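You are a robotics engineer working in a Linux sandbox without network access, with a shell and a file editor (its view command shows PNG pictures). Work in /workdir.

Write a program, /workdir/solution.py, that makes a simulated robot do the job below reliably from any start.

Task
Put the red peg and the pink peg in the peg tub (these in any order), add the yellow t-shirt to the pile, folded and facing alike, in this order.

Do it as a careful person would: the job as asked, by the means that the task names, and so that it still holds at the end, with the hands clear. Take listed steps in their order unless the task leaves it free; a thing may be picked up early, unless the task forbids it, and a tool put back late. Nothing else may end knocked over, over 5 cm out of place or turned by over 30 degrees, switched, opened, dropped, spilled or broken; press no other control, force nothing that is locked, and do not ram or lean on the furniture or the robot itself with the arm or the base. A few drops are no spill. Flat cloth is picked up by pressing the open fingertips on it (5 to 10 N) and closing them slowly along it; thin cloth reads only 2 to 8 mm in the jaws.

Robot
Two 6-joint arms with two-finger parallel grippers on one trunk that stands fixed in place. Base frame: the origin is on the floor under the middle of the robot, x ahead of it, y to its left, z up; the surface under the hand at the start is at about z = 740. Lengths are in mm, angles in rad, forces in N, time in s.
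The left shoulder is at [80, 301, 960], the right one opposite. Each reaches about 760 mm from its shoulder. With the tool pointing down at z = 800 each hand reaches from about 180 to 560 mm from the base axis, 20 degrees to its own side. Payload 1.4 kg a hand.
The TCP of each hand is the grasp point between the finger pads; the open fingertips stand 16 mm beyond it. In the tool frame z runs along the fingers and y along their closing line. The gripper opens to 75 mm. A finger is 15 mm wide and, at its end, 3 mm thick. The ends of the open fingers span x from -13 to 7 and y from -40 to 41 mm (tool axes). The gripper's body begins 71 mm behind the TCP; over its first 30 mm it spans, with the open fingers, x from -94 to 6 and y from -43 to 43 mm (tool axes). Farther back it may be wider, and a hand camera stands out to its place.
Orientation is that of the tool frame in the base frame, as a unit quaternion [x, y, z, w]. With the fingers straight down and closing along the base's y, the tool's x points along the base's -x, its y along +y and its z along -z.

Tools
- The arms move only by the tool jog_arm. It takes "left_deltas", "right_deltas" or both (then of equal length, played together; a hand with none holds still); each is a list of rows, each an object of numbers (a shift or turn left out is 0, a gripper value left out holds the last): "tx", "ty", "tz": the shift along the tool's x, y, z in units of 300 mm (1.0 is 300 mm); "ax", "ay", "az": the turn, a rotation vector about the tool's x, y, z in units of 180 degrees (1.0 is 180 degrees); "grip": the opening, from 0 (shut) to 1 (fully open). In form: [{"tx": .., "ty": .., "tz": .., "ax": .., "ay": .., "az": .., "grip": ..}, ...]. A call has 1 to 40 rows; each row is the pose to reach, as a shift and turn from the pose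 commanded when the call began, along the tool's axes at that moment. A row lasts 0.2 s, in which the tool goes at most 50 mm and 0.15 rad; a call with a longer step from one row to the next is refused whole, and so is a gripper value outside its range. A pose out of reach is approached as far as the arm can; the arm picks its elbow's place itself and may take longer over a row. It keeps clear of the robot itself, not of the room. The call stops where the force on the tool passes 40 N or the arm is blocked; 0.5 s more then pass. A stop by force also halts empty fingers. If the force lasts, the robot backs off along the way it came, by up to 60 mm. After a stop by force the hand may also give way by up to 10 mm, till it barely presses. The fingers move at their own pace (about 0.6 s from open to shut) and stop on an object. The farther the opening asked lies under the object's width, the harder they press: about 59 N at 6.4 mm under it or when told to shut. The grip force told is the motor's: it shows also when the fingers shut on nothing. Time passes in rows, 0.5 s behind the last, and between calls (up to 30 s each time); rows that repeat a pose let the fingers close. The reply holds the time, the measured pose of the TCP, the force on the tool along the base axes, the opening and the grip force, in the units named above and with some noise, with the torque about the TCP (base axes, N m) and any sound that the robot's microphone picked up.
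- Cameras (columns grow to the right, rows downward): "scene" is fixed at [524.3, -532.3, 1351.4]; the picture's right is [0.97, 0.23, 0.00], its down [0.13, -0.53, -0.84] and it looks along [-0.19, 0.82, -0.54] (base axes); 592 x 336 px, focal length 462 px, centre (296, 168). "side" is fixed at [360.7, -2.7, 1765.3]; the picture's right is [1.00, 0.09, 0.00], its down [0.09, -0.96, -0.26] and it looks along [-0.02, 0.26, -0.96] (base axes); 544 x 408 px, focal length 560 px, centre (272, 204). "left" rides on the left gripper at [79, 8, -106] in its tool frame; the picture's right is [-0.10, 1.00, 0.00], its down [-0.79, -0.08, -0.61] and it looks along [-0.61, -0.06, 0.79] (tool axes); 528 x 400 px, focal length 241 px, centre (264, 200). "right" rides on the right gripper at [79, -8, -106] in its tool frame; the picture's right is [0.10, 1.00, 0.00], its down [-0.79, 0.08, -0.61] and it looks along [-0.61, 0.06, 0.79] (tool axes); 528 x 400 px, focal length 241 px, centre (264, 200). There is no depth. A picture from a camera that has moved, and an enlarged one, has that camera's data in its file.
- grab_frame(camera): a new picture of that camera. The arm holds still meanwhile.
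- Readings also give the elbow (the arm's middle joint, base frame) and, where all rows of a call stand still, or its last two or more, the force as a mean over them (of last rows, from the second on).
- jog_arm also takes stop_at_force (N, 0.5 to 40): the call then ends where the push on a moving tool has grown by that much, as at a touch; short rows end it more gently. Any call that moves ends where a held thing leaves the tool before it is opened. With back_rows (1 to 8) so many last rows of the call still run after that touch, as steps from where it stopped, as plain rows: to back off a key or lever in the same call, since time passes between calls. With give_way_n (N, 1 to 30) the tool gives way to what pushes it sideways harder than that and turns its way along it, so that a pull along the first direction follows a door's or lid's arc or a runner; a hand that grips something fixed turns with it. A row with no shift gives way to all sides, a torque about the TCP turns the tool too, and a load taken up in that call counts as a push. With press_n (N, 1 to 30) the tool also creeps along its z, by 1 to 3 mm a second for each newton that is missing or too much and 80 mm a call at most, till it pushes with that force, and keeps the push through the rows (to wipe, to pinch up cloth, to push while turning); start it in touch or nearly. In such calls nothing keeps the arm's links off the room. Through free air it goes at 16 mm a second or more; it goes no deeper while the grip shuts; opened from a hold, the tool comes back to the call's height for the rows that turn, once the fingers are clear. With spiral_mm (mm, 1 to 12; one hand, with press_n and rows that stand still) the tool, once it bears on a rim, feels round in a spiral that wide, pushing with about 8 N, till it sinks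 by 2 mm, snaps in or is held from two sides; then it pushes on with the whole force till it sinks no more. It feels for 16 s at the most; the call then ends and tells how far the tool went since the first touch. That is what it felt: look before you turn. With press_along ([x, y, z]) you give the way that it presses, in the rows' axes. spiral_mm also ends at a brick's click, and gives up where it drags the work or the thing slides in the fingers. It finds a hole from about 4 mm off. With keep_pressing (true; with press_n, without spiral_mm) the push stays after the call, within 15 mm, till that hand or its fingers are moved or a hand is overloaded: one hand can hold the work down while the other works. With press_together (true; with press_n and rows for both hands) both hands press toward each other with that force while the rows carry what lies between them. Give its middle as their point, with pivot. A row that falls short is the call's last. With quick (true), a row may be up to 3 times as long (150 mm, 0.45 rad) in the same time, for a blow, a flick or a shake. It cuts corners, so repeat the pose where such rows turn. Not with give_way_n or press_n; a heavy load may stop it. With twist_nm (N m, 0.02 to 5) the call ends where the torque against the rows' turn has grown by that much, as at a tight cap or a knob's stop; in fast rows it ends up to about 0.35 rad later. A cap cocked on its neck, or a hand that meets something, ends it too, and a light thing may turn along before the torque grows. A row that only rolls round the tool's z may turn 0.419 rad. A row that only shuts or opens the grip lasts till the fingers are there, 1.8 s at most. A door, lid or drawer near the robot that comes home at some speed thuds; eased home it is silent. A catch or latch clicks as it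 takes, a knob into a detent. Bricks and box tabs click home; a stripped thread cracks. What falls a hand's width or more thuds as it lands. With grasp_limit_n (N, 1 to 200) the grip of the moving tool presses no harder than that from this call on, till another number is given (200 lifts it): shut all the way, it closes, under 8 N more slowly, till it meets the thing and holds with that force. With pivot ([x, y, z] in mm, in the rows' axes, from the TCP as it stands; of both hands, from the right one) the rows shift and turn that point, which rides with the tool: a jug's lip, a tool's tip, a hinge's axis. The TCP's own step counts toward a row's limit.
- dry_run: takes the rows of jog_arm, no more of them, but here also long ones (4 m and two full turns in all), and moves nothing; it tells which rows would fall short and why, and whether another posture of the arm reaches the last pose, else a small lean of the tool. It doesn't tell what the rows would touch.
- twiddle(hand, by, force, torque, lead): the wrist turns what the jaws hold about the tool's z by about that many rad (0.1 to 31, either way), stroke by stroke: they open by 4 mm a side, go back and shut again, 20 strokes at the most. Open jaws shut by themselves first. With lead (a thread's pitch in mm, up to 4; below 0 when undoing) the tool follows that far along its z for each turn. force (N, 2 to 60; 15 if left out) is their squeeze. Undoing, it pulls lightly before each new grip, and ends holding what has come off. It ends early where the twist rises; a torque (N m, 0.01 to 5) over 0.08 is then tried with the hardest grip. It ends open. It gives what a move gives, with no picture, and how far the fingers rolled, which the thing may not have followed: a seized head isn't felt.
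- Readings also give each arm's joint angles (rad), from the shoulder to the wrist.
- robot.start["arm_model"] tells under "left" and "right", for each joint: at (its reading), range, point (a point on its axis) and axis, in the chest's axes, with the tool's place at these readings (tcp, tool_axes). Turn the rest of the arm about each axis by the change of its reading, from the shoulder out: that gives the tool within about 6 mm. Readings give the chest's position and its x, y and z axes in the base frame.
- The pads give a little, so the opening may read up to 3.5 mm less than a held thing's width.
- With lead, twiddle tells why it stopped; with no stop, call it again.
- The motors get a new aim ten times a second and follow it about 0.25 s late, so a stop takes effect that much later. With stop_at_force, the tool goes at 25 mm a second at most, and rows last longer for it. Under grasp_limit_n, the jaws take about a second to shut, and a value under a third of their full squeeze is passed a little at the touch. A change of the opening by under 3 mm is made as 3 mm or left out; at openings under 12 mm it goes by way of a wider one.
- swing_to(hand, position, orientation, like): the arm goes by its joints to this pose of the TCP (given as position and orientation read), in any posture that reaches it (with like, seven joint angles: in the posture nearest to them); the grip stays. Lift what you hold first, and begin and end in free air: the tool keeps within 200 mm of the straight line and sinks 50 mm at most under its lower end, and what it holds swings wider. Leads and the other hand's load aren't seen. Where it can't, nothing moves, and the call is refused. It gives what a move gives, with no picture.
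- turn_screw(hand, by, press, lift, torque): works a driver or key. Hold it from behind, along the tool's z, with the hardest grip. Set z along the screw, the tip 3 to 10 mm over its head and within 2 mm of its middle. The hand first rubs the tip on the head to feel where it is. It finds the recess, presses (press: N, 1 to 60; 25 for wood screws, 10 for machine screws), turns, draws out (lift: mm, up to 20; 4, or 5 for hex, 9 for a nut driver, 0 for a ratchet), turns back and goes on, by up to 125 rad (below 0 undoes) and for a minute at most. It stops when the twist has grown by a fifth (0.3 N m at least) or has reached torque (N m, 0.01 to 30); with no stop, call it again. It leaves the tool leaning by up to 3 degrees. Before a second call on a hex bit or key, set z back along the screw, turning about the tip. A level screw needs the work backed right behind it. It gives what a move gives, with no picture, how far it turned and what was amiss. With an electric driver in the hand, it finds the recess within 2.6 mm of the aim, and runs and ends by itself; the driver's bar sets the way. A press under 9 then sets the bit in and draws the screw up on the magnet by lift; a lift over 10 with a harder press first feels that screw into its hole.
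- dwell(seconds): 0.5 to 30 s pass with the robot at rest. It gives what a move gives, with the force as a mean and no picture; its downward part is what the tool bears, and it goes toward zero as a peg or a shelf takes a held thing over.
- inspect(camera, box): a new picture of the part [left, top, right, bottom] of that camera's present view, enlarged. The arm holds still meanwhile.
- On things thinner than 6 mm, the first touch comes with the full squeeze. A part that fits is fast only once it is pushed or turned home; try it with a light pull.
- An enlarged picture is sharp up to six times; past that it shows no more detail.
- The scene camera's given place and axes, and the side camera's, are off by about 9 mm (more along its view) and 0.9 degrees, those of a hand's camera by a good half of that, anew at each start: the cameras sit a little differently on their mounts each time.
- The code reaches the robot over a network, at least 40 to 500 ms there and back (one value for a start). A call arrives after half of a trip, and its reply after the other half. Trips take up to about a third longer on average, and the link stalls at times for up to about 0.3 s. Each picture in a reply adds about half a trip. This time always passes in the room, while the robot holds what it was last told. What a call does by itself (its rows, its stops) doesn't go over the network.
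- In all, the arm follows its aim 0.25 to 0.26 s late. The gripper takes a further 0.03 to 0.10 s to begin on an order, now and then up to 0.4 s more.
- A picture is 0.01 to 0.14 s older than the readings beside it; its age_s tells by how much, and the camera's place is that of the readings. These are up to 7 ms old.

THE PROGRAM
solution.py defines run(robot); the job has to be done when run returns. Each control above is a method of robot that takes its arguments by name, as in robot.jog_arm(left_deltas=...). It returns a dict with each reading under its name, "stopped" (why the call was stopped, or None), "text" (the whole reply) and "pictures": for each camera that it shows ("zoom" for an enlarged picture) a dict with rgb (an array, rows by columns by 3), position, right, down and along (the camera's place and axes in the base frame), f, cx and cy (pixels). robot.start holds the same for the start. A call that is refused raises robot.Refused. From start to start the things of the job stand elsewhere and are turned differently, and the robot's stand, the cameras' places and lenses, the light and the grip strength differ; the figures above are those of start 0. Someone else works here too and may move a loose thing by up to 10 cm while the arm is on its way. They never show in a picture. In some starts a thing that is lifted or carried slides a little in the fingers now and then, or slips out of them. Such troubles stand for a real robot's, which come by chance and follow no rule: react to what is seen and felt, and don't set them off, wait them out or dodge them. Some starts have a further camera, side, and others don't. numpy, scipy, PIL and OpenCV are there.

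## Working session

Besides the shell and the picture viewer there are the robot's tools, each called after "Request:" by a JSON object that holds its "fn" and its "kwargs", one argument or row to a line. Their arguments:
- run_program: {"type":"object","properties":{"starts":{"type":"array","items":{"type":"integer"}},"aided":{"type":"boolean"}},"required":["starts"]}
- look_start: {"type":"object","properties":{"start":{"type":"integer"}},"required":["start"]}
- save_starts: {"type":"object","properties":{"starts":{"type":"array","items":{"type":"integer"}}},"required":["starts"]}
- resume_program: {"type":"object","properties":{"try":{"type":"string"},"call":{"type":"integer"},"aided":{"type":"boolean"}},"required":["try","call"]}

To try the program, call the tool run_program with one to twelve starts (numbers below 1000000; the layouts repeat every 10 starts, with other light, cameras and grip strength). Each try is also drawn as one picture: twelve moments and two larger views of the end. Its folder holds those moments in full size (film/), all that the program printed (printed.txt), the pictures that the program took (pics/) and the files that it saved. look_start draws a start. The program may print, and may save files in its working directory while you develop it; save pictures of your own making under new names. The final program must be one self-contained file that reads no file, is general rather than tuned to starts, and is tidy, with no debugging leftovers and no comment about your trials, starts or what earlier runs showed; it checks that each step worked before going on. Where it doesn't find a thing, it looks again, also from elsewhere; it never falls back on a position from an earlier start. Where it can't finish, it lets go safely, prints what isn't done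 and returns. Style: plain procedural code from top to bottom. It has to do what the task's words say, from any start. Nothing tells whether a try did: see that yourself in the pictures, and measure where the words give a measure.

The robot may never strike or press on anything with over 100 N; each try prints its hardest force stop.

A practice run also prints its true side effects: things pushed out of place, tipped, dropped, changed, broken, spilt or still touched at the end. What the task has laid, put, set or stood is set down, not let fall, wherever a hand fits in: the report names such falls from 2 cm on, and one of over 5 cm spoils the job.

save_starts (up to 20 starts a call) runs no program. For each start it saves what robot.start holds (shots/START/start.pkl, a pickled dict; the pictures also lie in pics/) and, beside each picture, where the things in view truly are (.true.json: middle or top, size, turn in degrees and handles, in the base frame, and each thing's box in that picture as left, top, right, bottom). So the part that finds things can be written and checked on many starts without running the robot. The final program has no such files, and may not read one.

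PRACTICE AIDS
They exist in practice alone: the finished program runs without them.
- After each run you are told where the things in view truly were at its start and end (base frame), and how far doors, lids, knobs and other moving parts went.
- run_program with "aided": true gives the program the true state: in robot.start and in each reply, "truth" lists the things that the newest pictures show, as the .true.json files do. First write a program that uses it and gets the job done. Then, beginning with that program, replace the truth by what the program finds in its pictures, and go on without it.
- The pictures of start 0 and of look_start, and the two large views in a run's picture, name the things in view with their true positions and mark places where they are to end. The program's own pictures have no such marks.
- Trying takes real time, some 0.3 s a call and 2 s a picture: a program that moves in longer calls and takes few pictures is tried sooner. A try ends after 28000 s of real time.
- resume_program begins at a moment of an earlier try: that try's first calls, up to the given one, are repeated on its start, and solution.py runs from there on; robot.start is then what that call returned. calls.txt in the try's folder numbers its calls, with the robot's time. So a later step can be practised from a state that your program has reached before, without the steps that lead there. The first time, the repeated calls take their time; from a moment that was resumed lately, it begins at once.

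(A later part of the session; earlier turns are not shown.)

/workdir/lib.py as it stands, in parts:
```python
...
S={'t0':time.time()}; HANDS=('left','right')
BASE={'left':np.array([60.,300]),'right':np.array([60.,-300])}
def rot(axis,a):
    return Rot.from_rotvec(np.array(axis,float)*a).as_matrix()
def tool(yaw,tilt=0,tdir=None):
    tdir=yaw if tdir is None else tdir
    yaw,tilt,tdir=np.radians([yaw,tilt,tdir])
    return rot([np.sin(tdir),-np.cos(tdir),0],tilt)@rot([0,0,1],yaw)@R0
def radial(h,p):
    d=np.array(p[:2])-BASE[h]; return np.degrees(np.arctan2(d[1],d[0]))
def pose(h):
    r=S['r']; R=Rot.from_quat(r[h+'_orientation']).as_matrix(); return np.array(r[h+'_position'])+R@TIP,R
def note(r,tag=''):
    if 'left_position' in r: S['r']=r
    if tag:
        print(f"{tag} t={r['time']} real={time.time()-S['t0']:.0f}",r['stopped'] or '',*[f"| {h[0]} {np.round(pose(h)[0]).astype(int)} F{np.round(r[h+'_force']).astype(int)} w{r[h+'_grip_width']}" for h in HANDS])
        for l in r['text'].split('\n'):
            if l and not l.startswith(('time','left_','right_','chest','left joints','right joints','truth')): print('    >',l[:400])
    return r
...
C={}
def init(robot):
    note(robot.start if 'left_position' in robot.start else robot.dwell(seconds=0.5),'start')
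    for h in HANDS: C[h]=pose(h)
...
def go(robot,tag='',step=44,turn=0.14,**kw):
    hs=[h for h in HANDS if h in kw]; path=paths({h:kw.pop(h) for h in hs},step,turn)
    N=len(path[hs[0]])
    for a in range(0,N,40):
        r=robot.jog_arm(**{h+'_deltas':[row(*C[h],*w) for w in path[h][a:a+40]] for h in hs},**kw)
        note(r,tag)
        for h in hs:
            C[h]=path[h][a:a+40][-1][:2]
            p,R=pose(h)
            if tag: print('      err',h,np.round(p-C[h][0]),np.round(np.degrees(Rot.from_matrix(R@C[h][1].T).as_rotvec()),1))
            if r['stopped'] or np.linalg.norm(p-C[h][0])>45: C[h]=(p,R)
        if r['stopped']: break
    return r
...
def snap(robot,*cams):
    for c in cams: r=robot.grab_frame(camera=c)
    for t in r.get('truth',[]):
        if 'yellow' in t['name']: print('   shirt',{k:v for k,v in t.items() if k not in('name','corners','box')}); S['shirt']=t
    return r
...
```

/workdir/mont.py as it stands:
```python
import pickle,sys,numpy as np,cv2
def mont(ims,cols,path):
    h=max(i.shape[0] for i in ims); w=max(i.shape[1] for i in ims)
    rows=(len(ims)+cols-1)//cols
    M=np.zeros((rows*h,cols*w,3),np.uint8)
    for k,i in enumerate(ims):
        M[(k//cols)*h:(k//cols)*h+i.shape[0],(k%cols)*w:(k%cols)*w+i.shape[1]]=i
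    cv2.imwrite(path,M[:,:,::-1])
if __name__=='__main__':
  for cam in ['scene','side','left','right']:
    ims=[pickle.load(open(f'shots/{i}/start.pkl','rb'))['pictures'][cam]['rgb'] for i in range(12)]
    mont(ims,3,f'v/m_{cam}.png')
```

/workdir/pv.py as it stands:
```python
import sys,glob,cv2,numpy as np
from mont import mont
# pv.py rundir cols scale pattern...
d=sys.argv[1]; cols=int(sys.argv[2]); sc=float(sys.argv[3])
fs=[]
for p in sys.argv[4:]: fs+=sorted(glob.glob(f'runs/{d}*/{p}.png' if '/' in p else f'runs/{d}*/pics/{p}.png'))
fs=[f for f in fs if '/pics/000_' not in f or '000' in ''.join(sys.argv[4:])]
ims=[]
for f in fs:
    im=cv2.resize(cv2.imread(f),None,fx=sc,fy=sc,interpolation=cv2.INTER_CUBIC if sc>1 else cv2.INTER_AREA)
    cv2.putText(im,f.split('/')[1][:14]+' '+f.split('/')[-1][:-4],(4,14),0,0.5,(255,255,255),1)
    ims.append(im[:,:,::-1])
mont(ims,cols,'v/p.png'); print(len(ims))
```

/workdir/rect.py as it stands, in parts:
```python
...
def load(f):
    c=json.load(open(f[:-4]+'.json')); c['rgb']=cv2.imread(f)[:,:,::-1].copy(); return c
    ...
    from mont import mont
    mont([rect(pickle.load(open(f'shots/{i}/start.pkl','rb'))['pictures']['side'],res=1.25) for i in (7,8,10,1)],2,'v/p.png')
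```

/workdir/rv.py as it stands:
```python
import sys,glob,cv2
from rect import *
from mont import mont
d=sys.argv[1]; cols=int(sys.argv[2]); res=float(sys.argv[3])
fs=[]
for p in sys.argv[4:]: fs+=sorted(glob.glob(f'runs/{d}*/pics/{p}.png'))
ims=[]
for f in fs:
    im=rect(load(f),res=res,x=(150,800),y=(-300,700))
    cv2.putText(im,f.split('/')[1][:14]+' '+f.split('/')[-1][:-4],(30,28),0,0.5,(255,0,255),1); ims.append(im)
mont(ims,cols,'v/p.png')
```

```bash
cd /workdir; head -40 runs/006*/printed.txt | cut -c1-500
```

```text
start t=0.0 real=0  | l [255 302 964] F[0 0 0] w75.1 | r [266   2 937] F[ 0  0 -1] w75.1
away t=2.0 real=2  | l [294 285 901] F[6 2 3] w45.0 | r [ 294 -282  899] F[6 1 2] w45.0
      err left [-6.  5.  1.] [1.  2.4 2. ]
      err right [-6. -2. -1.] [-1.2  2.4 -3.2]
side -1 259 50
{'stopped': None, 'text': 'left hand would fall short: row 5 (row 5: the arm would meet the other arm; short by 40.0 mm and 0.0 rad; another posture of the arm reaches the last pose)\nright hand would fall short: row 3, 4 (row 3: the arm would meet the other arm; short by 83.0 mm and 0.14 rad; another posture of the arm reaches the last pose)', 'left hand would fall short': 'row 5 (row 5: the arm would meet the other arm; short by 40.0 mm and 0.0 rad; another posture of the arm reaches the last 
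  yaw 45 ['l5A/r3A', 'r3R', 'l2B/r3R']
  yaw 60 ['l5A/r3A', 'r3R', 'r3R']
  yaw 75 ['l5A/r3A', 'r3R', 'r3R']
  yaw 90 ['l5A/r3A', 'r3R', 'r3R']
side -1 209 50
  yaw 45 ['l2B/r3R', 'l2B/r3R', 'l2B/r3R']
  yaw 60 ['l2B/r3R', 'l2B/r3R', 'l2B/r3R']
  yaw 75 ['l5A/r3R', 'r3R', 'r3R']
  yaw 90 ['l5A/r3R', 'r3R', 'r3R']
side -1 209 100
  yaw 45 ['l1B/r2R', 'l1B/r2R', 'l1B/r2R']
  yaw 60 ['l1B/r2R', 'l1B/r2R', 'l1B/r2R']
  yaw 75 ['r2R', 'r2R', 'l4B/r2R']
  yaw 90 ['r2R', 'r2R', 'r2R']
side -1 259 90
  yaw 45 ['r2R', 'r2R', 'l1B/r2R']
  yaw 60 ['r2R', 'r2R', 'r2R']
  yaw 75 ['r2R', 'r2R', 'r2R']
  yaw 90 ['r2R', 'r2R', 'r2R']
side 1 259 50
  yaw 45 ['l2A/r3A', 'l3A/r5A', 'l3R/r2B']
  yaw 60 ['l2A/r3A', 'l3A/r5A', 'l3R']
  yaw 75 ['l2A/r3A', 'l3R/r5A', 'l3R']
  yaw 90 ['l3A/r3A', 'l3A', 'l3R']
side 1 209 100
  yaw 45 ['l3A/r2B', 'l3A/r2B', 'r2B']
  yaw 60 ['l3A/r2B', 'l5A/r2B', 'r2B']
  yaw 75 ['l3A/r2R', 'l5A/r5A', 'ok']
  yaw 90 ['l3A/r2R', 'l5A/r5A', 'ok']
side 1 209 50
  yaw 45 ['l3A/r2B', 'l4A/r2B', 'r2B']
  yaw 60 ['l3A/r2B', 'l4A/r2B', 'r2B']
  yaw 75 ['l3A/r5A', 'l5A/r5A', 'ok']
  yaw 90 ['l3A/r5A', 'l5A/r5A', 'ok']
```

```bash
cd /workdir; cat > e5.py <<'E'
def v3(p,z): return np.array([p[0],p[1],z],float)
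def unit(a): a=np.radians(a); return np.array([np.cos(a),np.sin(a)])
def lean(h,p):
    d=np.linalg.norm(np.array(p[:2])-BASE[h])+0.25*max(0,p[2]-780)
    return float(np.clip((d-460)/4.5,15,45))
def pinch(robot,G,w=44,look=True):
    # G: hand -> (point of the edge, inward unit vector, R)
    mid={h:e+n*(w/2-10) for h,(e,n,R) in G.items()}
    go(robot,'hover',**{h:[(v3(mid[h],830),G[h][2],w),(v3(mid[h],765),G[h][2],w)] for h in G})
    off={h:(C[h][0]-pose(h)[0])[:2]*.8 for h in G}
    go(robot,'down',step=14,**{h:[(v3(mid[h]+off[h],727),G[h][2],w)] for h in G})
    if look: snap(robot,*G)
    go(robot,'shut',**{h:[(v3(mid[h]+off[h]+G[h][1]*(w-g)/2,727),None,g) for g in (w/2,0)] for h in G})
    if look: snap(robot,*G)
    return {h:pose(h)[0] for h in G}
def away(robot):
    go(robot,'away',left=[((200,520,950),tool(20),75)],right=[((260,-300,950),tool(0),75)])
    return snap(robot,'side')
def side(robot,s,half=92):
    hs,hh=('left','right') if s>0 else ('right','left')
    c=np.array(S['shirt']['own_corners'])[:,:2]; hem=c[1 if s>0 else 0]; sl=c[2 if s>0 else 3]
    a=np.degrees(np.arctan2(*(sl-hem)[::-1]))-s*13.9; U=unit(a); V=unit(a+s*90); o=hem-V*166.5
    P=lambda u,v: o+u*U+v*V
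    e=P(322,240)
    got=pinch(robot,{hs:(e,-unit(a+s*90),tool(a,lean(hs,v3(e,760))+5)),hh:(P(0,150),U,tool(a+s*82,38))})
    g={h:((got[h][:2]-o)@U,(got[h][:2]-o)@V) for h in got}; print('got',g)
    W={hs:[],hh:[]}
    for f in np.linspace(0,1,11)[1:]:
        an=f*np.pi
        d=g[hs][1]-half; p=v3(P(g[hs][0],half+d*np.cos(an)),750+12*f+.85*d*np.sin(an))
        W[hs].append((p,tool(a+f*(radial(hs,p)-a),lean(hs,p)+5*(1-f)),0))
        d=g[hh][1]-half; W[hh].append((v3(P(g[hh][0],half+d*np.cos(an)),750+12*f+.85*d*np.sin(an)),None,0))
    go(robot,'fold',step=25,**W); snap(robot,hs,hh)
    go(robot,'open',**{h:[(None,None,35),(C[h][0]+[0,0,25]+v3(-V*10,0),None,35)] for h in HANDS})
    go(robot,'up',**{hh:[(C[hh][0]+v3(-V*80,90),None,35)],hs:[(C[hs][0]+v3(V*80,90),None,35)]})
    away(robot)
def half(robot):
    t=S['shirt']; c=np.array(t['own_corners'])[:,:2]; o=(c[0]+c[1])/2; nk=np.array(t['neck'][:2])
    a=np.degrees(np.arctan2(*(nk-o)[::-1])); U=unit(a); V=unit(a+90); Q=dict(zip(HANDS,(1,-1)))
    got=pinch(robot,{h:(o+V*q*62,U,tool(a-q*88,32)) for h,q in Q.items()})
    go(robot,'lift',step=25,**{h:[(v3(got[h][:2]+U*du,z),None,0) for du,z in((5,800),(20,880),(40,950))] for h in Q})
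    snap(robot,'scene','side'); nk=np.array(S['shirt']['neck'][:2]); L=(nk-o)@U-10-20; print('L',L)
    go(robot,'fold',step=25,**{h:[(v3(o+V*q*62+U*du,z),tool(a-q*yw,36),0) for du,z,yw in((110,945,88),(L-130,900,85),(L-50,830,80),(L,780,75))] for h,q in Q.items()})
    snap(robot,'left','right','scene','side')
    go(robot,'open',**{h:[(None,None,40),(C[h][0]+[0,0,20]+v3(U*12,0),None,40),(C[h][0]+v3(V*q*50,90),None,40)] for h,q in Q.items()})
    away(robot); snap(robot,'scene')
def run(robot):
    init(robot); S['shirt']=[t for t in robot.start['truth'] if 'yellow' in t['name']][0]
    side(robot,-1); side(robot,1); half(robot)
E
cat lib.py e5.py > solution.py
```

```text
(no output)
```

Request:
{"fn": "run_program", "kwargs": {
  "starts": [10],
  "aided": true
}}

```text
start 10: the program ran to its end; ended at 56 s after 47 calls; force stops 2, the hardest at 40 N; side effects: none; picture: runs/007_start10/film.png
truly, at the start (base frame, mm): red peg middle [286.0, 262.0, 748.0], turned -32.0 degrees; peg tub middle [622.0, 402.0, 757.0], turned -75.0 degrees; pink peg middle [454.0, 266.0, 748.0], turned -16.0 degrees; yellow t-shirt middle [491.0, 50.0, 742.0], its own corners (two of the hem, then the upper outer ends) [[259.0, -117.0, 742.0], [260.0, 216.0, 742.0], [606.0, 302.0, 743.0], [606.0, -203.0, 743.0]], the middle of its top edge [694.0, 50.0, 742.0], 100% lying open; folded blue t-shirt middle [376.0, 452.0, 771.0], turned -88.0 degrees; folded white t-shirt middle [374.0, 456.0, 750.0], turned -91.0 degrees; side panel middle [285.0, -345.0, 768.0], turned -90.0 degrees; side panel middle [337.0, -345.0, 768.0], turned -90.0 degrees; green roof middle [425.0, -341.0, 750.0], turned -90.0 degrees
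truly, at the end (base frame, mm): red peg middle [286.0, 262.0, 748.0], turned -32.0 degrees; peg tub middle [622.0, 402.0, 757.0], turned -75.0 degrees; pink peg middle [454.0, 266.0, 748.0], turned -16.0 degrees; yellow t-shirt middle [471.0, 52.0, 751.0], its own corners (two of the hem, then the upper outer ends) [[264.0, 15.0, 759.0], [268.0, 70.0, 757.0], [577.0, 9.0, 770.0], [601.0, 57.0, 756.0]], the middle of its top edge [668.0, 53.0, 742.0], 41% lying open; side panel middle [285.0, -345.0, 768.0], turned -90.0 degrees; side panel middle [337.0, -345.0, 768.0], turned -90.0 degrees; green roof middle [425.0, -341.0, 750.0], turned -90.0 degrees; folded blue t-shirt middle [376.0, 452.0, 771.0], turned -88.0 degrees; folded white t-shirt middle [374.0, 456.0, 750.0], turned -91.0 degrees; long bench middle [295.0, -500.0, 749.0], turned -90.0 degrees; floor board middle [548.0, -445.0, 779.0], turned -90.0 degrees; long bench middle [295.0, -615.0, 749.0], turned -90.0 degrees
gs are from after the stop); the commanded pose is now the measured one
      err left [-16.   4.  13.] [-0.   1.8  0.8]
      err right [-13.  -7.  18.] [-0.8  1.6 -0.4]
   shirt {'centre': [471.0, 52.0, 751.0], 'top_z': 790.0, 'own_corners': [[264.0, 15.0, 759.0], [268.0, 70.0, 757.0], [577.0, 9.0, 770.0], [601.0, 57.0, 756.0]], 'lies_open': 0.41, 'neck': [668.0, 53.0, 742.0]}
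lift t=45.6 real=338  | l [328 102 942] F[-4 -1 -5] w0.0 | r [326 -13 938] F[-1  2 -4] w0.0
    > stops so far: 2, the hardest at 40 N
      err left [ 1. -3. -8.] [ 0.4 -0.5  0. ]
      err right [ -3.   5. -12.] [ 0.2 -1.7 -0.4]
   shirt {'centre': [471.0, 52.0, 751.0], 'top_z': 790.0, 'own_corners': [[264.0, 15.0, 759.0], [268.0, 70.0, 757.0], [577.0, 9.0, 770.0], [601.0, 57.0, 756.0]], 'lies_open': 0.41, 'neck': [668.0, 53.0, 742.0]}
L 372.1371034858634
fold t=49.5 real=344  | l [582 112 832] F[-10   1   0] w0.0 | r [578 -11 850] F[-13  -4  -1] w0.0
    > right hand out of reach, approached as far as the arm can: row 13 (row 13: the arm can't take that pose from this posture; short by 13.0 mm and 0.017 rad)
    > stops so far: 2, the hardest at 40 N
      err left [-55.  -2.  52.] [ 0.6 -0.8 -6.1]
      err right [-62.  -1.  70.] [-0.1 -3.1  6.4]
   shirt {'centre': [471.0, 52.0, 751.0], 'top_z': 790.0, 'own_corners': [[264.0, 15.0, 759.0], [268.0, 70.0, 757.0], [577.0, 9.0, 770.0], [601.0, 57.0, 756.0]], 'lies_open': 0.41, 'neck': [668.0, 53.0, 742.0]}
open t=51.7 real=349  | l [605 109 864] F[-13   2   0] w40.0 | r [578 -10 851] F[6 2 1] w40.0
    > right hand out of reach, approached as far as the arm can: row 2 (row 2: the arm can't take that pose from this posture; short by 16.0 mm and 0.035 rad)
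    > stops so far: 2, the hardest at 40 N
      err left [ 24. -53. -59.] [-0.8 -2.8  0.6]
      err right [ -1.  51. -89.] [-0.1 -0.1  0.1]
away t=55.2 real=353  | l [196 521 966] F[-4 -6 -5] w75.1 | r [ 272 -296  950] F[7 2 2] w75.1
    > stops so far: 2, the hardest at 40 N
      err left [-4.  1. 16.] [0.9 2.7 0.5]
      err right [12.  4.  0.] [ 1.4 -1.6  1.3]
   shirt {'centre': [471.0, 52.0, 751.0], 'top_z': 790.0, 'own_corners': [[264.0, 15.0, 759.0], [268.0, 70.0, 757.0], [577.0, 9.0, 770.0], [601.0, 57.0, 756.0]], 'lies_open': 0.41, 'neck': [668.0, 53.0, 742.0]}
   shirt {'centre': [471.0, 52.0, 751.0], 'top_z': 790.0, 'own_corners': [[264.0, 15.0, 759.0], [268.0, 70.0, 757.0], [577.0, 9.0, 770.0], [601.0, 57.0, 756.0]], 'lies_open': 0.41, 'neck': [668.0, 53.0, 742.0]}
```

```bash
cd /workdir; grep -v ' err ' runs/007*/printed.txt | cut -c1-250; python3 pv.py 007 5 0.7 '*'
```

```text
start t=0.0 real=0  | l [255 302 964] F[0 0 0] w75.1 | r [266   2 937] F[ 0  0 -1] w75.1
hover t=3.2 real=4  | l [273 -96 770] F[1 0 3] w43.9 | r [ 577 -174  778] F[1 0 2] w43.9
down t=4.4 real=14  | l [ 275 -103  743] F[ 0  4 13] w43.9 | r [ 586 -174  745] F[-2  2  6] w43.9
   shirt {'centre': [491.0, 50.0, 742.0], 'top_z': 747.0, 'own_corners': [[260.0, -117.0, 742.0], [260.0, 216.0, 742.0], [606.0, 302.0, 743.0], [606.0, -203.0, 742.0]], 'lies_open': 1.0, 'neck': [694.0, 50.0, 742.0]}
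shut t=6.4 real=68  | l [ 293 -113  743] F[-6  5  7] w2.5 | r [ 589 -165  745] F[-11  -4   4] w2.9
   shirt {'centre': [485.0, 41.0, 742.0], 'top_z': 753.0, 'own_corners': [[292.0, -111.0, 752.0], [249.0, 200.0, 742.0], [594.0, 295.0, 743.0], [609.0, -178.0, 741.0]], 'lies_open': 1.0, 'neck': [687.0, 44.0, 742.0]}
got {'right': (np.float64(330.36351016255884), np.float64(214.38916565807423)), 'left': (np.float64(33.59945578809821), np.float64(162.40475791144982))}
fold t=11.5 real=123  | l [295  27 768] F[ 0 -2  4] w2.5 | r [587  66 765] F[-15 -10   2] w2.9
   shirt {'centre': [484.0, 83.0, 746.0], 'top_z': 781.0, 'own_corners': [[296.0, 28.0, 778.0], [249.0, 203.0, 742.0], [595.0, 294.0, 742.0], [612.0, 61.0, 764.0]], 'lies_open': 0.71, 'neck': [683.0, 41.0, 742.0]}
open t=13.0 real=141  | l [301  32 786] F[ 3 -4 -3] w35.5 | r [602  90 806] F[-11  -8   1] w34.7
up t=14.2 real=153  | l [298 119 870] F[-2 -1 -4] w35.5 | r [601  14 882] F[11  6  2] w34.7
away t=17.7 real=158  | l [204 518 948] F[-4 -6 -4] w74.5 | r [ 271 -293  949] F[6 1 2] w74.9
   shirt {'centre': [484.0, 83.0, 746.0], 'top_z': 776.0, 'own_corners': [[274.0, 30.0, 764.0], [249.0, 203.0, 742.0], [595.0, 294.0, 742.0], [616.0, 56.0, 762.0]], 'lies_open': 0.71, 'neck': [683.0, 41.0, 742.0]}
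hover t=21.4 real=164  | l [571 269 778] F[ 2 -1  3] w44.5 | r [268 187 776] F[ 1 -1  4] w43.7
down t=22.6 real=169  | l [571 268 742] F[2 0 4] w44.5 | r [270 196 753] F[1 0 7] w43.7
   shirt {'centre': [484.0, 85.0, 746.0], 'top_z': 776.0, 'own_corners': [[274.0, 35.0, 764.0], [253.0, 211.0, 742.0], [598.0, 293.0, 742.0], [616.0, 56.0, 762.0]], 'lies_open': 0.71, 'neck': [683.0, 41.0, 742.0]}
shut t=24.1 real=196  | l [572 249 740] F[-10   1   4] w2.3 | r [279 201 753] F[-6 -8  6] w2.9
   shirt {'centre': [478.0, 89.0, 746.0], 'top_z': 776.0, 'own_corners': [[267.0, 43.0, 762.0], [270.0, 209.0, 742.0], [585.0, 264.0, 754.0], [609.0, 58.0, 762.0]], 'lies_open': 0.68, 'neck': [676.0, 42.0, 742.0]}
got {'left': (np.float64(323.16346485383076), np.float64(207.76212217455034)), 'right': (np.float64(29.60826023842194), np.float64(163.6591556372101))}
fold t=29.2 real=257  | l [573  29 768] F[-10   6   1] w2.3 | r [282  63 773] F[-1  1  4] w2.7
   shirt {'centre': [471.0, 52.0, 752.0], 'top_z': 801.0, 'own_corners': [[263.0, 15.0, 755.0], [270.0, 71.0, 761.0], [583.0, 35.0, 782.0], [601.0, 56.0, 755.0]], 'lies_open': 0.41, 'neck': [668.0, 53.0, 742.0]}
open t=31.2 real=288  | l [585   7 799] F[-10   6   1] w35.3 | r [285  54 782] F[ 3  7 -4] w34.7
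up t=32.4 real=299  | l [588  89 878] F[12 -5  3] w35.3 | r [295 -24 881] F[4 5 0] w34.7
away t=35.9 real=305  | l [201 517 948] F[-5 -7 -4] w75.1 | r [ 259 -295  947] F[-7  1 -5] w74.7
   shirt {'centre': [471.0, 52.0, 751.0], 'top_z': 790.0, 'own_corners': [[264.0, 15.0, 759.0], [268.0, 70.0, 757.0], [577.0, 9.0, 770.0], [601.0, 57.0, 756.0]], 'lies_open': 0.41, 'neck': [668.0, 53.0, 742.0]}
hover t=39.8 real=311  | l [271 113 766] F[1 0 3] w43.9 | r [279 -27 770] F[1 0 3] w43.7
down t=41.2 real=314 stopped in row 3 (right hand): the force on the tool passed its limit at 40 N (the readings are from after the stop); the commanded pose is now the measured one | l [280 106 741] F[0 1 4] w43.9 | r [286 -20 746] F[0 0 4] w43.6
    > stops so far: 1, the hardest at 40 N
    > stopped in row 3 (right hand): the force on the tool passed its limit at 40 N (the readings are from after the stop); the commanded pose is now the measured one
   shirt {'centre': [471.0, 52.0, 751.0], 'top_z': 790.0, 'own_corners': [[264.0, 15.0, 759.0], [268.0, 70.0, 757.0], [577.0, 9.0, 770.0], [601.0, 57.0, 756.0]], 'lies_open': 0.41, 'neck': [668.0, 53.0, 742.0]}
shut t=42.7 real=322 stopped in row 2 (left hand): the force on the tool passed its limit at 40 N (the readings are from after the stop); the commanded pose is now the measured one | l [287 103 740] F[ 4 -1  1] w27.0 | r [289 -19 745] F[6 2 3] w0.0
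    > stops so far: 2, the hardest at 40 N
    > stopped in row 2 (left hand): the force on the tool passed its limit at 40 N (the readings are from after the stop); the commanded pose is now the measured one
   shirt {'centre': [471.0, 52.0, 751.0], 'top_z': 790.0, 'own_corners': [[264.0, 15.0, 759.0], [268.0, 70.0, 757.0], [577.0, 9.0, 770.0], [601.0, 57.0, 756.0]], 'lies_open': 0.41, 'neck': [668.0, 53.0, 742.0]}
lift t=45.6 real=338  | l [328 102 942] F[-4 -1 -5] w0.0 | r [326 -13 938] F[-1  2 -4] w0.0
    > stops so far: 2, the hardest at 40 N
   shirt {'centre': [471.0, 52.0, 751.0], 'top_z': 790.0, 'own_corners': [[264.0, 15.0, 759.0], [268.0, 70.0, 757.0], [577.0, 9.0, 770.0], [601.0, 57.0, 756.0]], 'lies_open': 0.41, 'neck': [668.0, 53.0, 742.0]}
L 372.1371034858634
fold t=49.5 real=344  | l [582 112 832] F[-10   1   0] w0.0 | r [578 -11 850] F[-13  -4  -1] w0.0
    > right hand out of reach, approached as far as the arm can: row 13 (row 13: the arm can't take that pose from this posture; short by 13.0 mm and 0.017 rad)
    > stops so far: 2, the hardest at 40 N
   shirt {'centre': [471.0, 52.0, 751.0], 'top_z': 790.0, 'own_corners': [[264.0, 15.0, 759.0], [268.0, 70.0, 757.0], [577.0, 9.0, 770.0], [601.0, 57.0, 756.0]], 'lies_open': 0.41, 'neck': [668.0, 53.0, 742.0]}
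open t=51.7 real=349  | l [605 109 864] F[-13   2   0] w40.0 | r [578 -10 851] F[6 2 1] w40.0
    > right hand out of reach, approached as far as the arm can: row 2 (row 2: the arm can't take that pose from this posture; short by 16.0 mm and 0.035 rad)
    > stops so far: 2, the hardest at 40 N
away t=55.2 real=353  | l [196 521 966] F[-4 -6 -5] w75.1 | r [ 272 -296  950] F[7 2 2] w75.1
    > stops so far: 2, the hardest at 40 N
   shirt {'centre': [471.0, 52.0, 751.0], 'top_z': 790.0, 'own_corners': [[264.0, 15.0, 759.0], [268.0, 70.0, 757.0], [577.0, 9.0, 770.0], [601.0, 57.0, 756.0]], 'lies_open': 0.41, 'neck': [668.0, 53.0, 742.0]}
   shirt {'centre': [471.0, 52.0, 751.0], 'top_z': 790.0, 'own_corners': [[264.0, 15.0, 759.0], [268.0, 70.0, 757.0], [577.0, 9.0, 770.0], [601.0, 57.0, 756.0]], 'lies_open': 0.41, 'neck': [668.0, 53.0, 742.0]}
26
```

View /workdir/v/p.png

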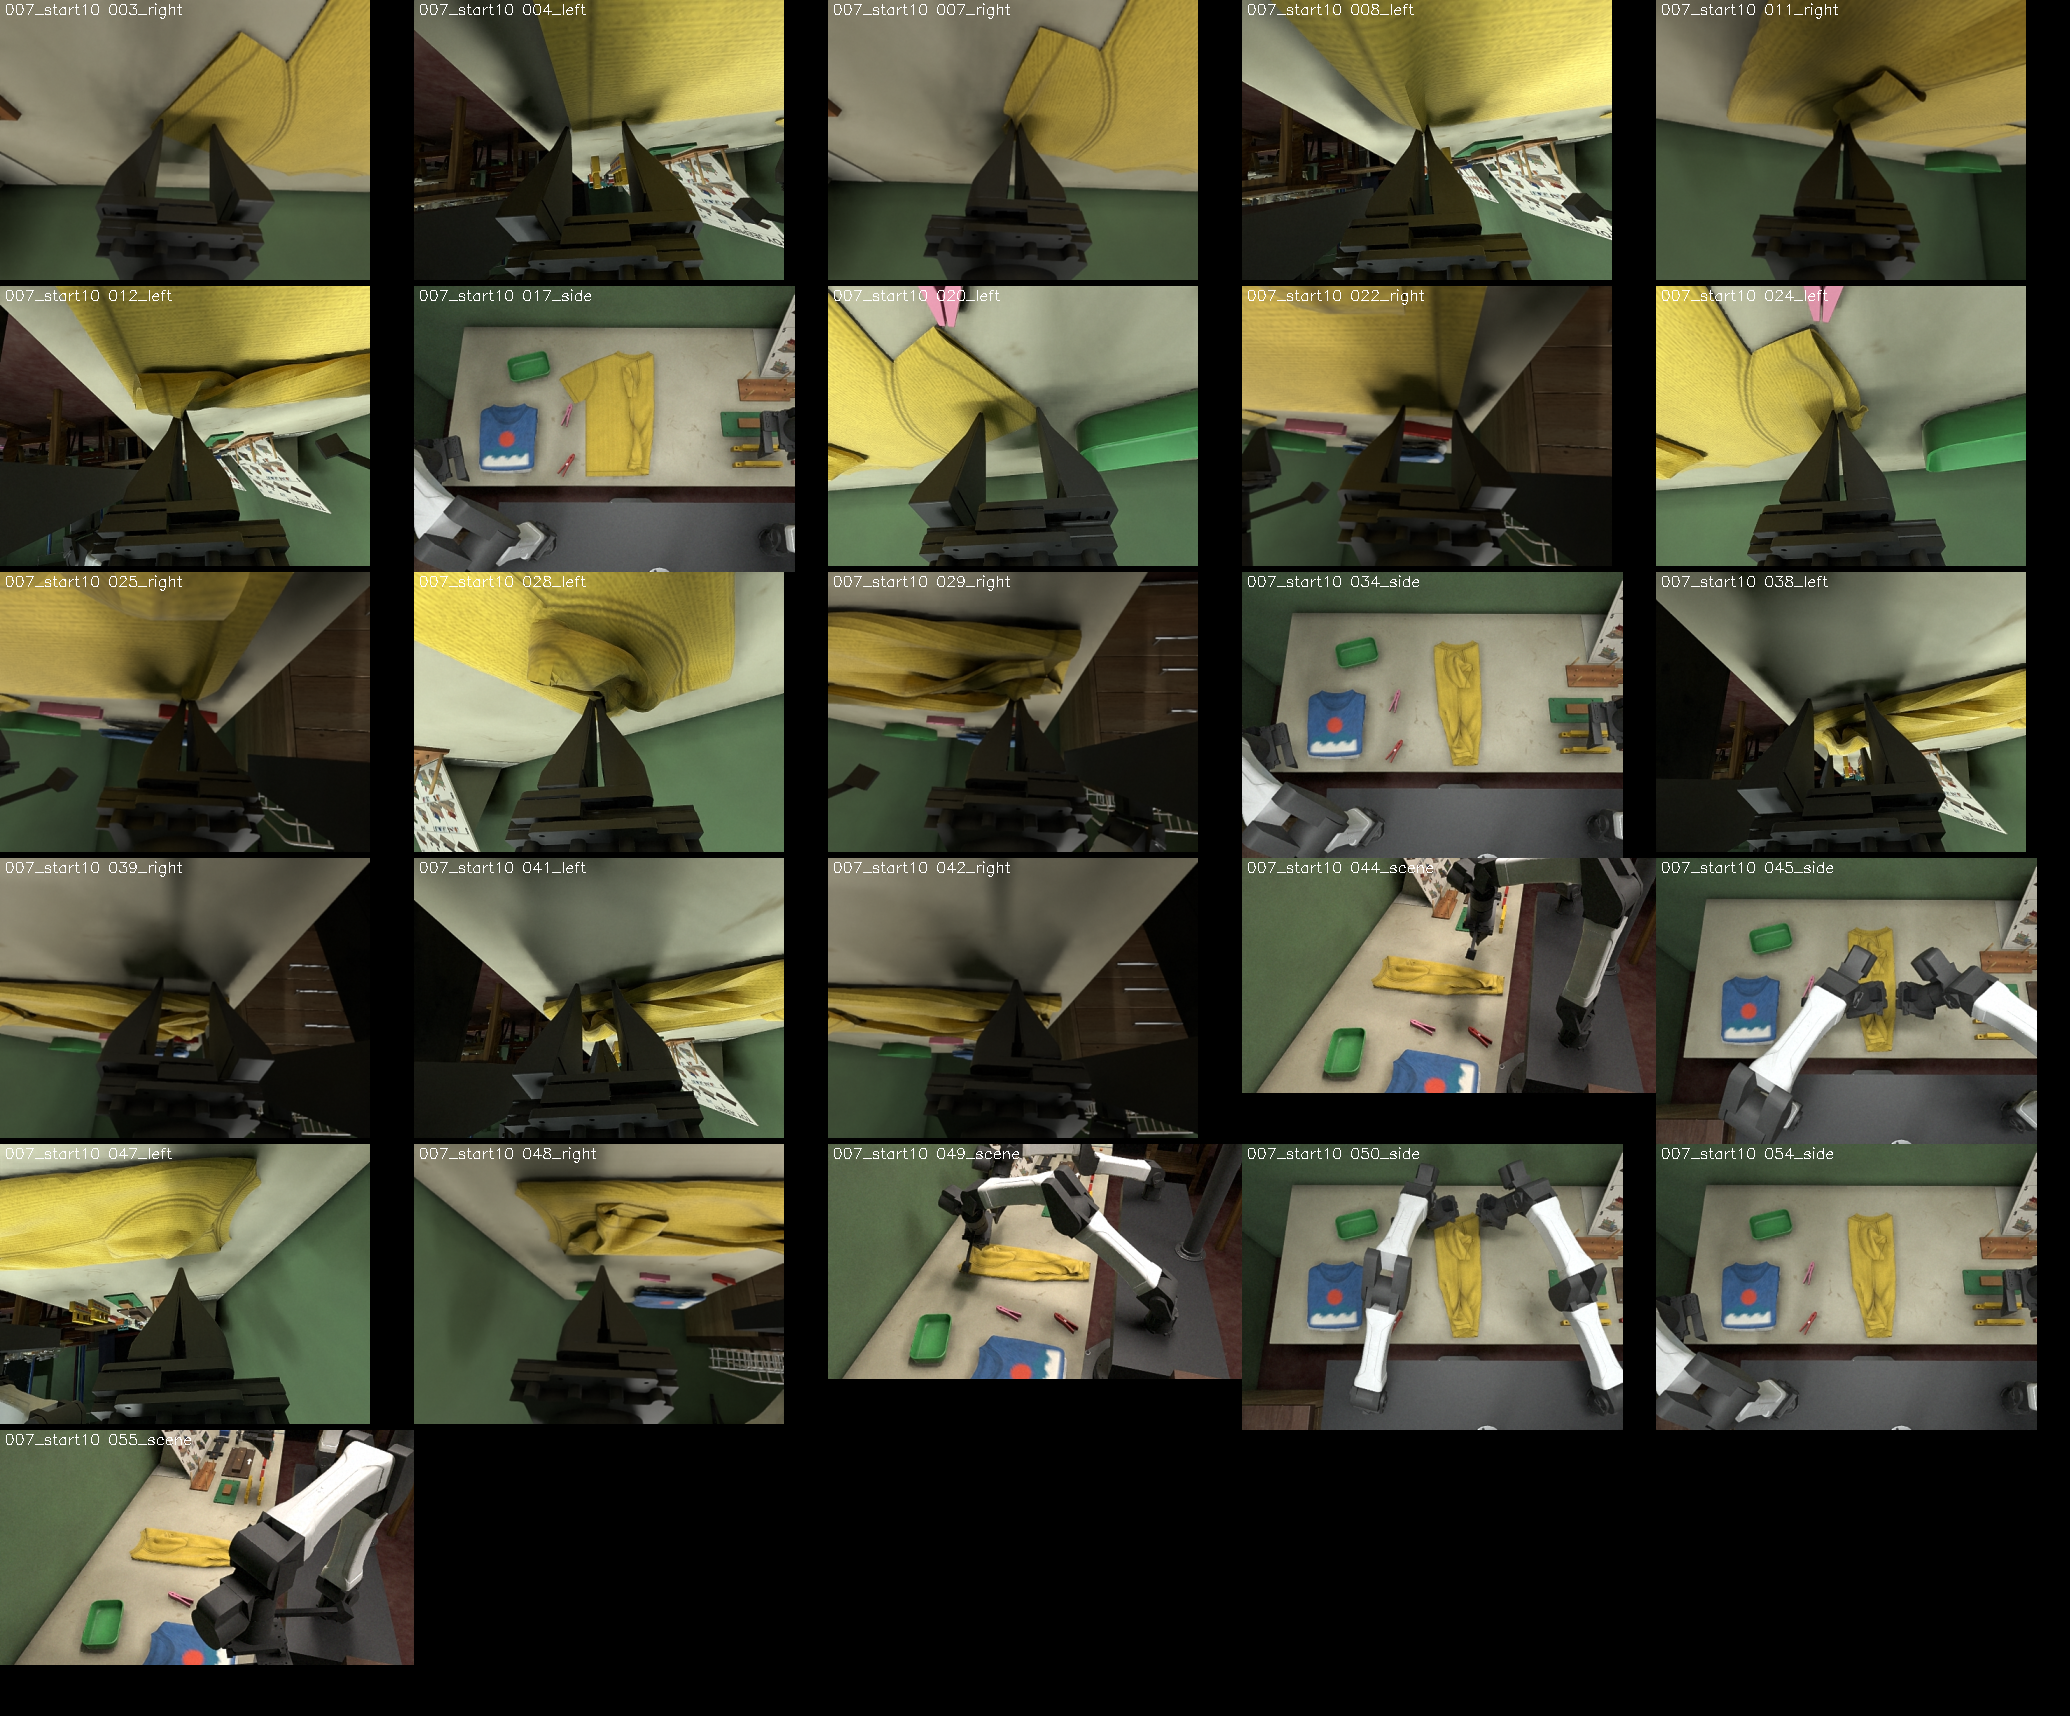

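```bash
cd /workdir; sed -i 's/x=(150,800),y=(-300,700)/x=(180,760),y=(-250,350) if len(sys.argv[3])>3 else (-300,700)/' rv.py; python3 rv.py 007 2 0.9001 '017_side' '034_side'
```

```text
(no output)
```

View /workdir/v/p.png

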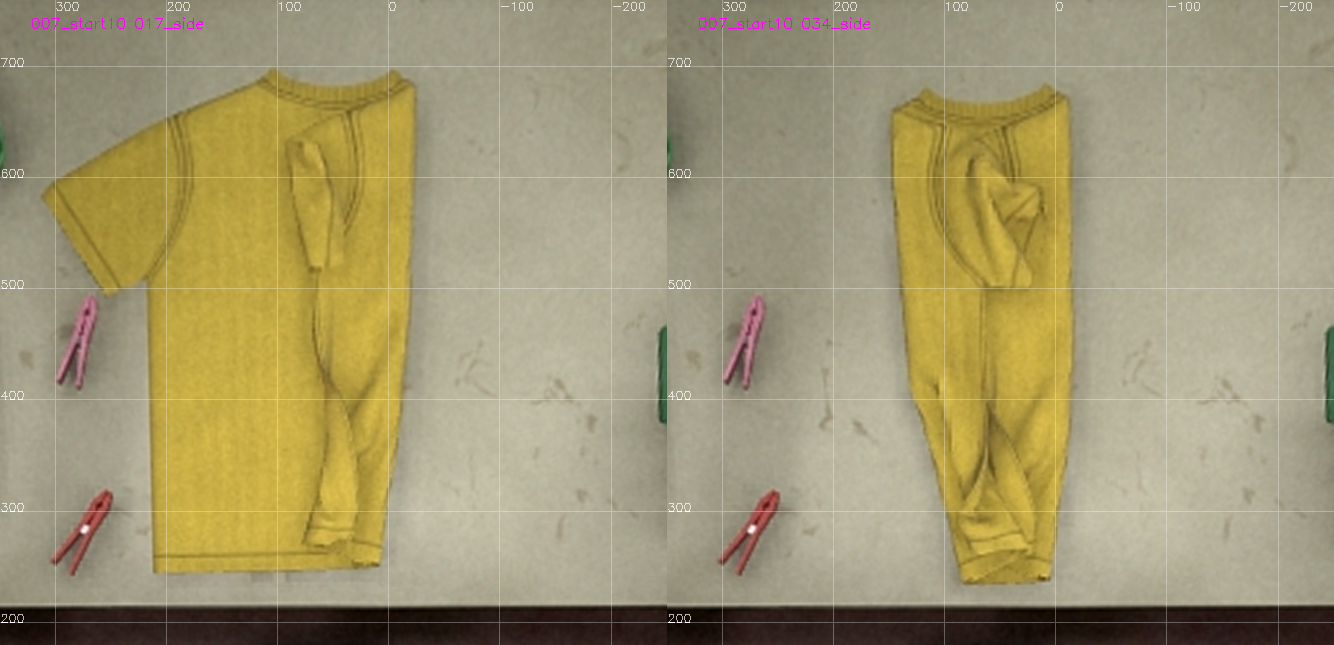

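```bash
cd /workdir; python3 - <<'E'
import pickle
ids={tuple(pickle.load(open(f'shots/{i}/start.pkl','rb'))['left_position']):i for i in range(20)}
s=open('lib.py').read()
s=s.replace("""            if tag: print('      err',h,np.round(p-C[h][0]),np.round(np.degrees(Rot.from_matrix(R@C[h][1].T).as_rotvec()),1))\n""","")
s=s.replace("'right joints','truth'","'right joints','truth','stops so far','stopped'")
s=s.replace("if r['stopped'] or np.linalg.norm(p-C[h][0])>45","if r['stopped'] or 'out of reach' in r['text']")
s=s.replace("print('   shirt',{k:v for k,v in t.items() if k not in('name','corners','box')})","print('   shirt',np.array(t['own_corners']).astype(int).tolist(),t['neck'],t['top_z'])")
s+=f"IDS={ids}\n"+'''
def v3(p,z): return np.array([p[0],p[1],z],float)
def unit(a): a=np.radians(a); return np.array([np.cos(a),np.sin(a)])
def lean(h,p):
    d=np.linalg.norm(np.array(p[:2])-BASE[h])+0.25*max(0,p[2]-780)
    return float(np.clip((d-460)/4.5,15,45))
def touch(robot,xy,depth=12):
    # xy: hand -> place of the tip; hands hover near 765
    e0={h:pose(h)[0]-C[h][0] for h in xy}
    z={h:742-e0[h][2]-depth for h in xy}
    for k in range(3):
        go(robot,'down',step=6,**{h:[(v3(xy[h]-.8*e0[h][:2],z[h]),None,None)] for h in xy})
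        pen={h:pose(h)[0][2]-C[h][0][2]-e0[h][2] for h in xy}
        if all(p>depth-5 for p in pen.values()): break
        z={h:C[h][0][2]-max(0,depth-pen[h]) for h in xy}
def pinch(robot,G,w=44,out=10,follow=1,look=True,high=830):
    # G: hand -> (point of the edge, inward unit vector, R)
    mid={h:e+n*(w/2-out) for h,(e,n,R) in G.items()}
    go(robot,'hover',**{h:[(v3(mid[h],high),G[h][2],w),(v3(mid[h],760),G[h][2],w)] for h in G})
    touch(robot,mid)
    if look: snap(robot,*G)
    go(robot,'shut',**{h:[(C[h][0]+v3(follow*G[h][1]*w/2*f,0),None,g) for f,g in ((.4,w),(.8,w/2),(1,0))] for h in G})
    if look: snap(robot,*G)
    return {h:pose(h)[0] for h in G}
def away(robot):
    go(robot,'away',left=[((200,520,950),tool(20),75)],right=[((200,-320,950),tool(0),75)])
    return snap(robot,'side')
'''
open('lib.py','w').write(s)
E
cat > e6.py <<'E'
def side(robot,s,half=92,uh=16,yh0=45,th0=25,yh1=60,th1=35,us=305,ys0=15,ys1=15,end=140,k=.95,follow=0,w=44,out=10,lat=0):
    hs,hh=('left','right') if s>0 else ('right','left')
    c=np.array(S['shirt']['own_corners'])[:,:2]; hem=c[1 if s>0 else 0]; sl=c[2 if s>0 else 3]
    a=np.degrees(np.arctan2(*(sl-hem)[::-1]))-s*13.9; U=unit(a); V=unit(a+s*90); o=hem-V*166.5
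    P=lambda u,v: o+u*U+v*V
    e=P(us,205+(us-250)*47/97)
    nh=unit(a+s*yh0-s*90); eh=P(uh,166.5)
    got=pinch(robot,{hs:(e,unit(a+s*ys0-s*90),tool(a+s*ys0,lean(hs,v3(e,760))+5)),hh:(eh,nh,tool(a+s*yh0,th0))},w=w,out=out,follow=follow)
    g={h:((got[h][:2]-o)@U,(got[h][:2]-o)@V) for h in got}; print('got',np.round(list(g.values())))
    W={hs:[],hh:[]}
    for f in np.linspace(0,1,9)[1:]:
        an=np.radians(f*end)
        d=g[hs][1]-half; p=v3(P(g[hs][0],half+d*np.cos(an)),748+k*d*np.sin(an))
        W[hs].append((p,rot([1,0,0],-s*np.radians(lat*f))@tool(a+s*ys0-s*f*(ys0+ys1),lean(hs,p)+5*(1-f)),0))
        d=g[hh][1]-half; W[hh].append((v3(P(g[hh][0],half+d*np.cos(an)),748+k*d*np.sin(an)),tool(a+s*(yh0+(yh1-yh0)*f),th0+(th1-th0)*min(1,2*f)),0))
    go(robot,'fold',step=30,**W); snap(robot,hs,hh)
    go(robot,'open',**{h:[(None,None,40),(C[h][0]+[0,0,20]+v3(-V*8,0),None,40)] for h in HANDS})
    go(robot,'up',**{hh:[(C[hh][0]+v3(-V*80,90),None,None)],hs:[(C[hs][0]+v3(V*60-U*40,60),None,None)]})
    away(robot)
    go(robot,'look',right=[((330,-60,960),tool(20,0),75)]); snap(robot,'right')
def run(robot):
    init(robot); S['shirt']=[t for t in robot.start['truth'] if 'yellow' in t['name']][0]
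    i=IDS[tuple(robot.start['left_position'])]
    kw={10:dict(),12:dict(follow=1),19:dict(uh=35,yh0=20,th0=8,yh1=65,th1=40,follow=1,us=290),
        9:dict(uh=35,yh0=20,th0=8,yh1=65,th1=40,end=125,us=290,w=36),2:dict(end=125,follow=1,w=36),0:dict(uh=25,yh0=35,th0=15,yh1=65,th1=40,end=150,follow=1,us=290,ys1=5)}[i]
    print(i,kw); side(robot,-1,**kw)
E
cat lib.py e6.py > solution.py
```

```text
(no output)
```

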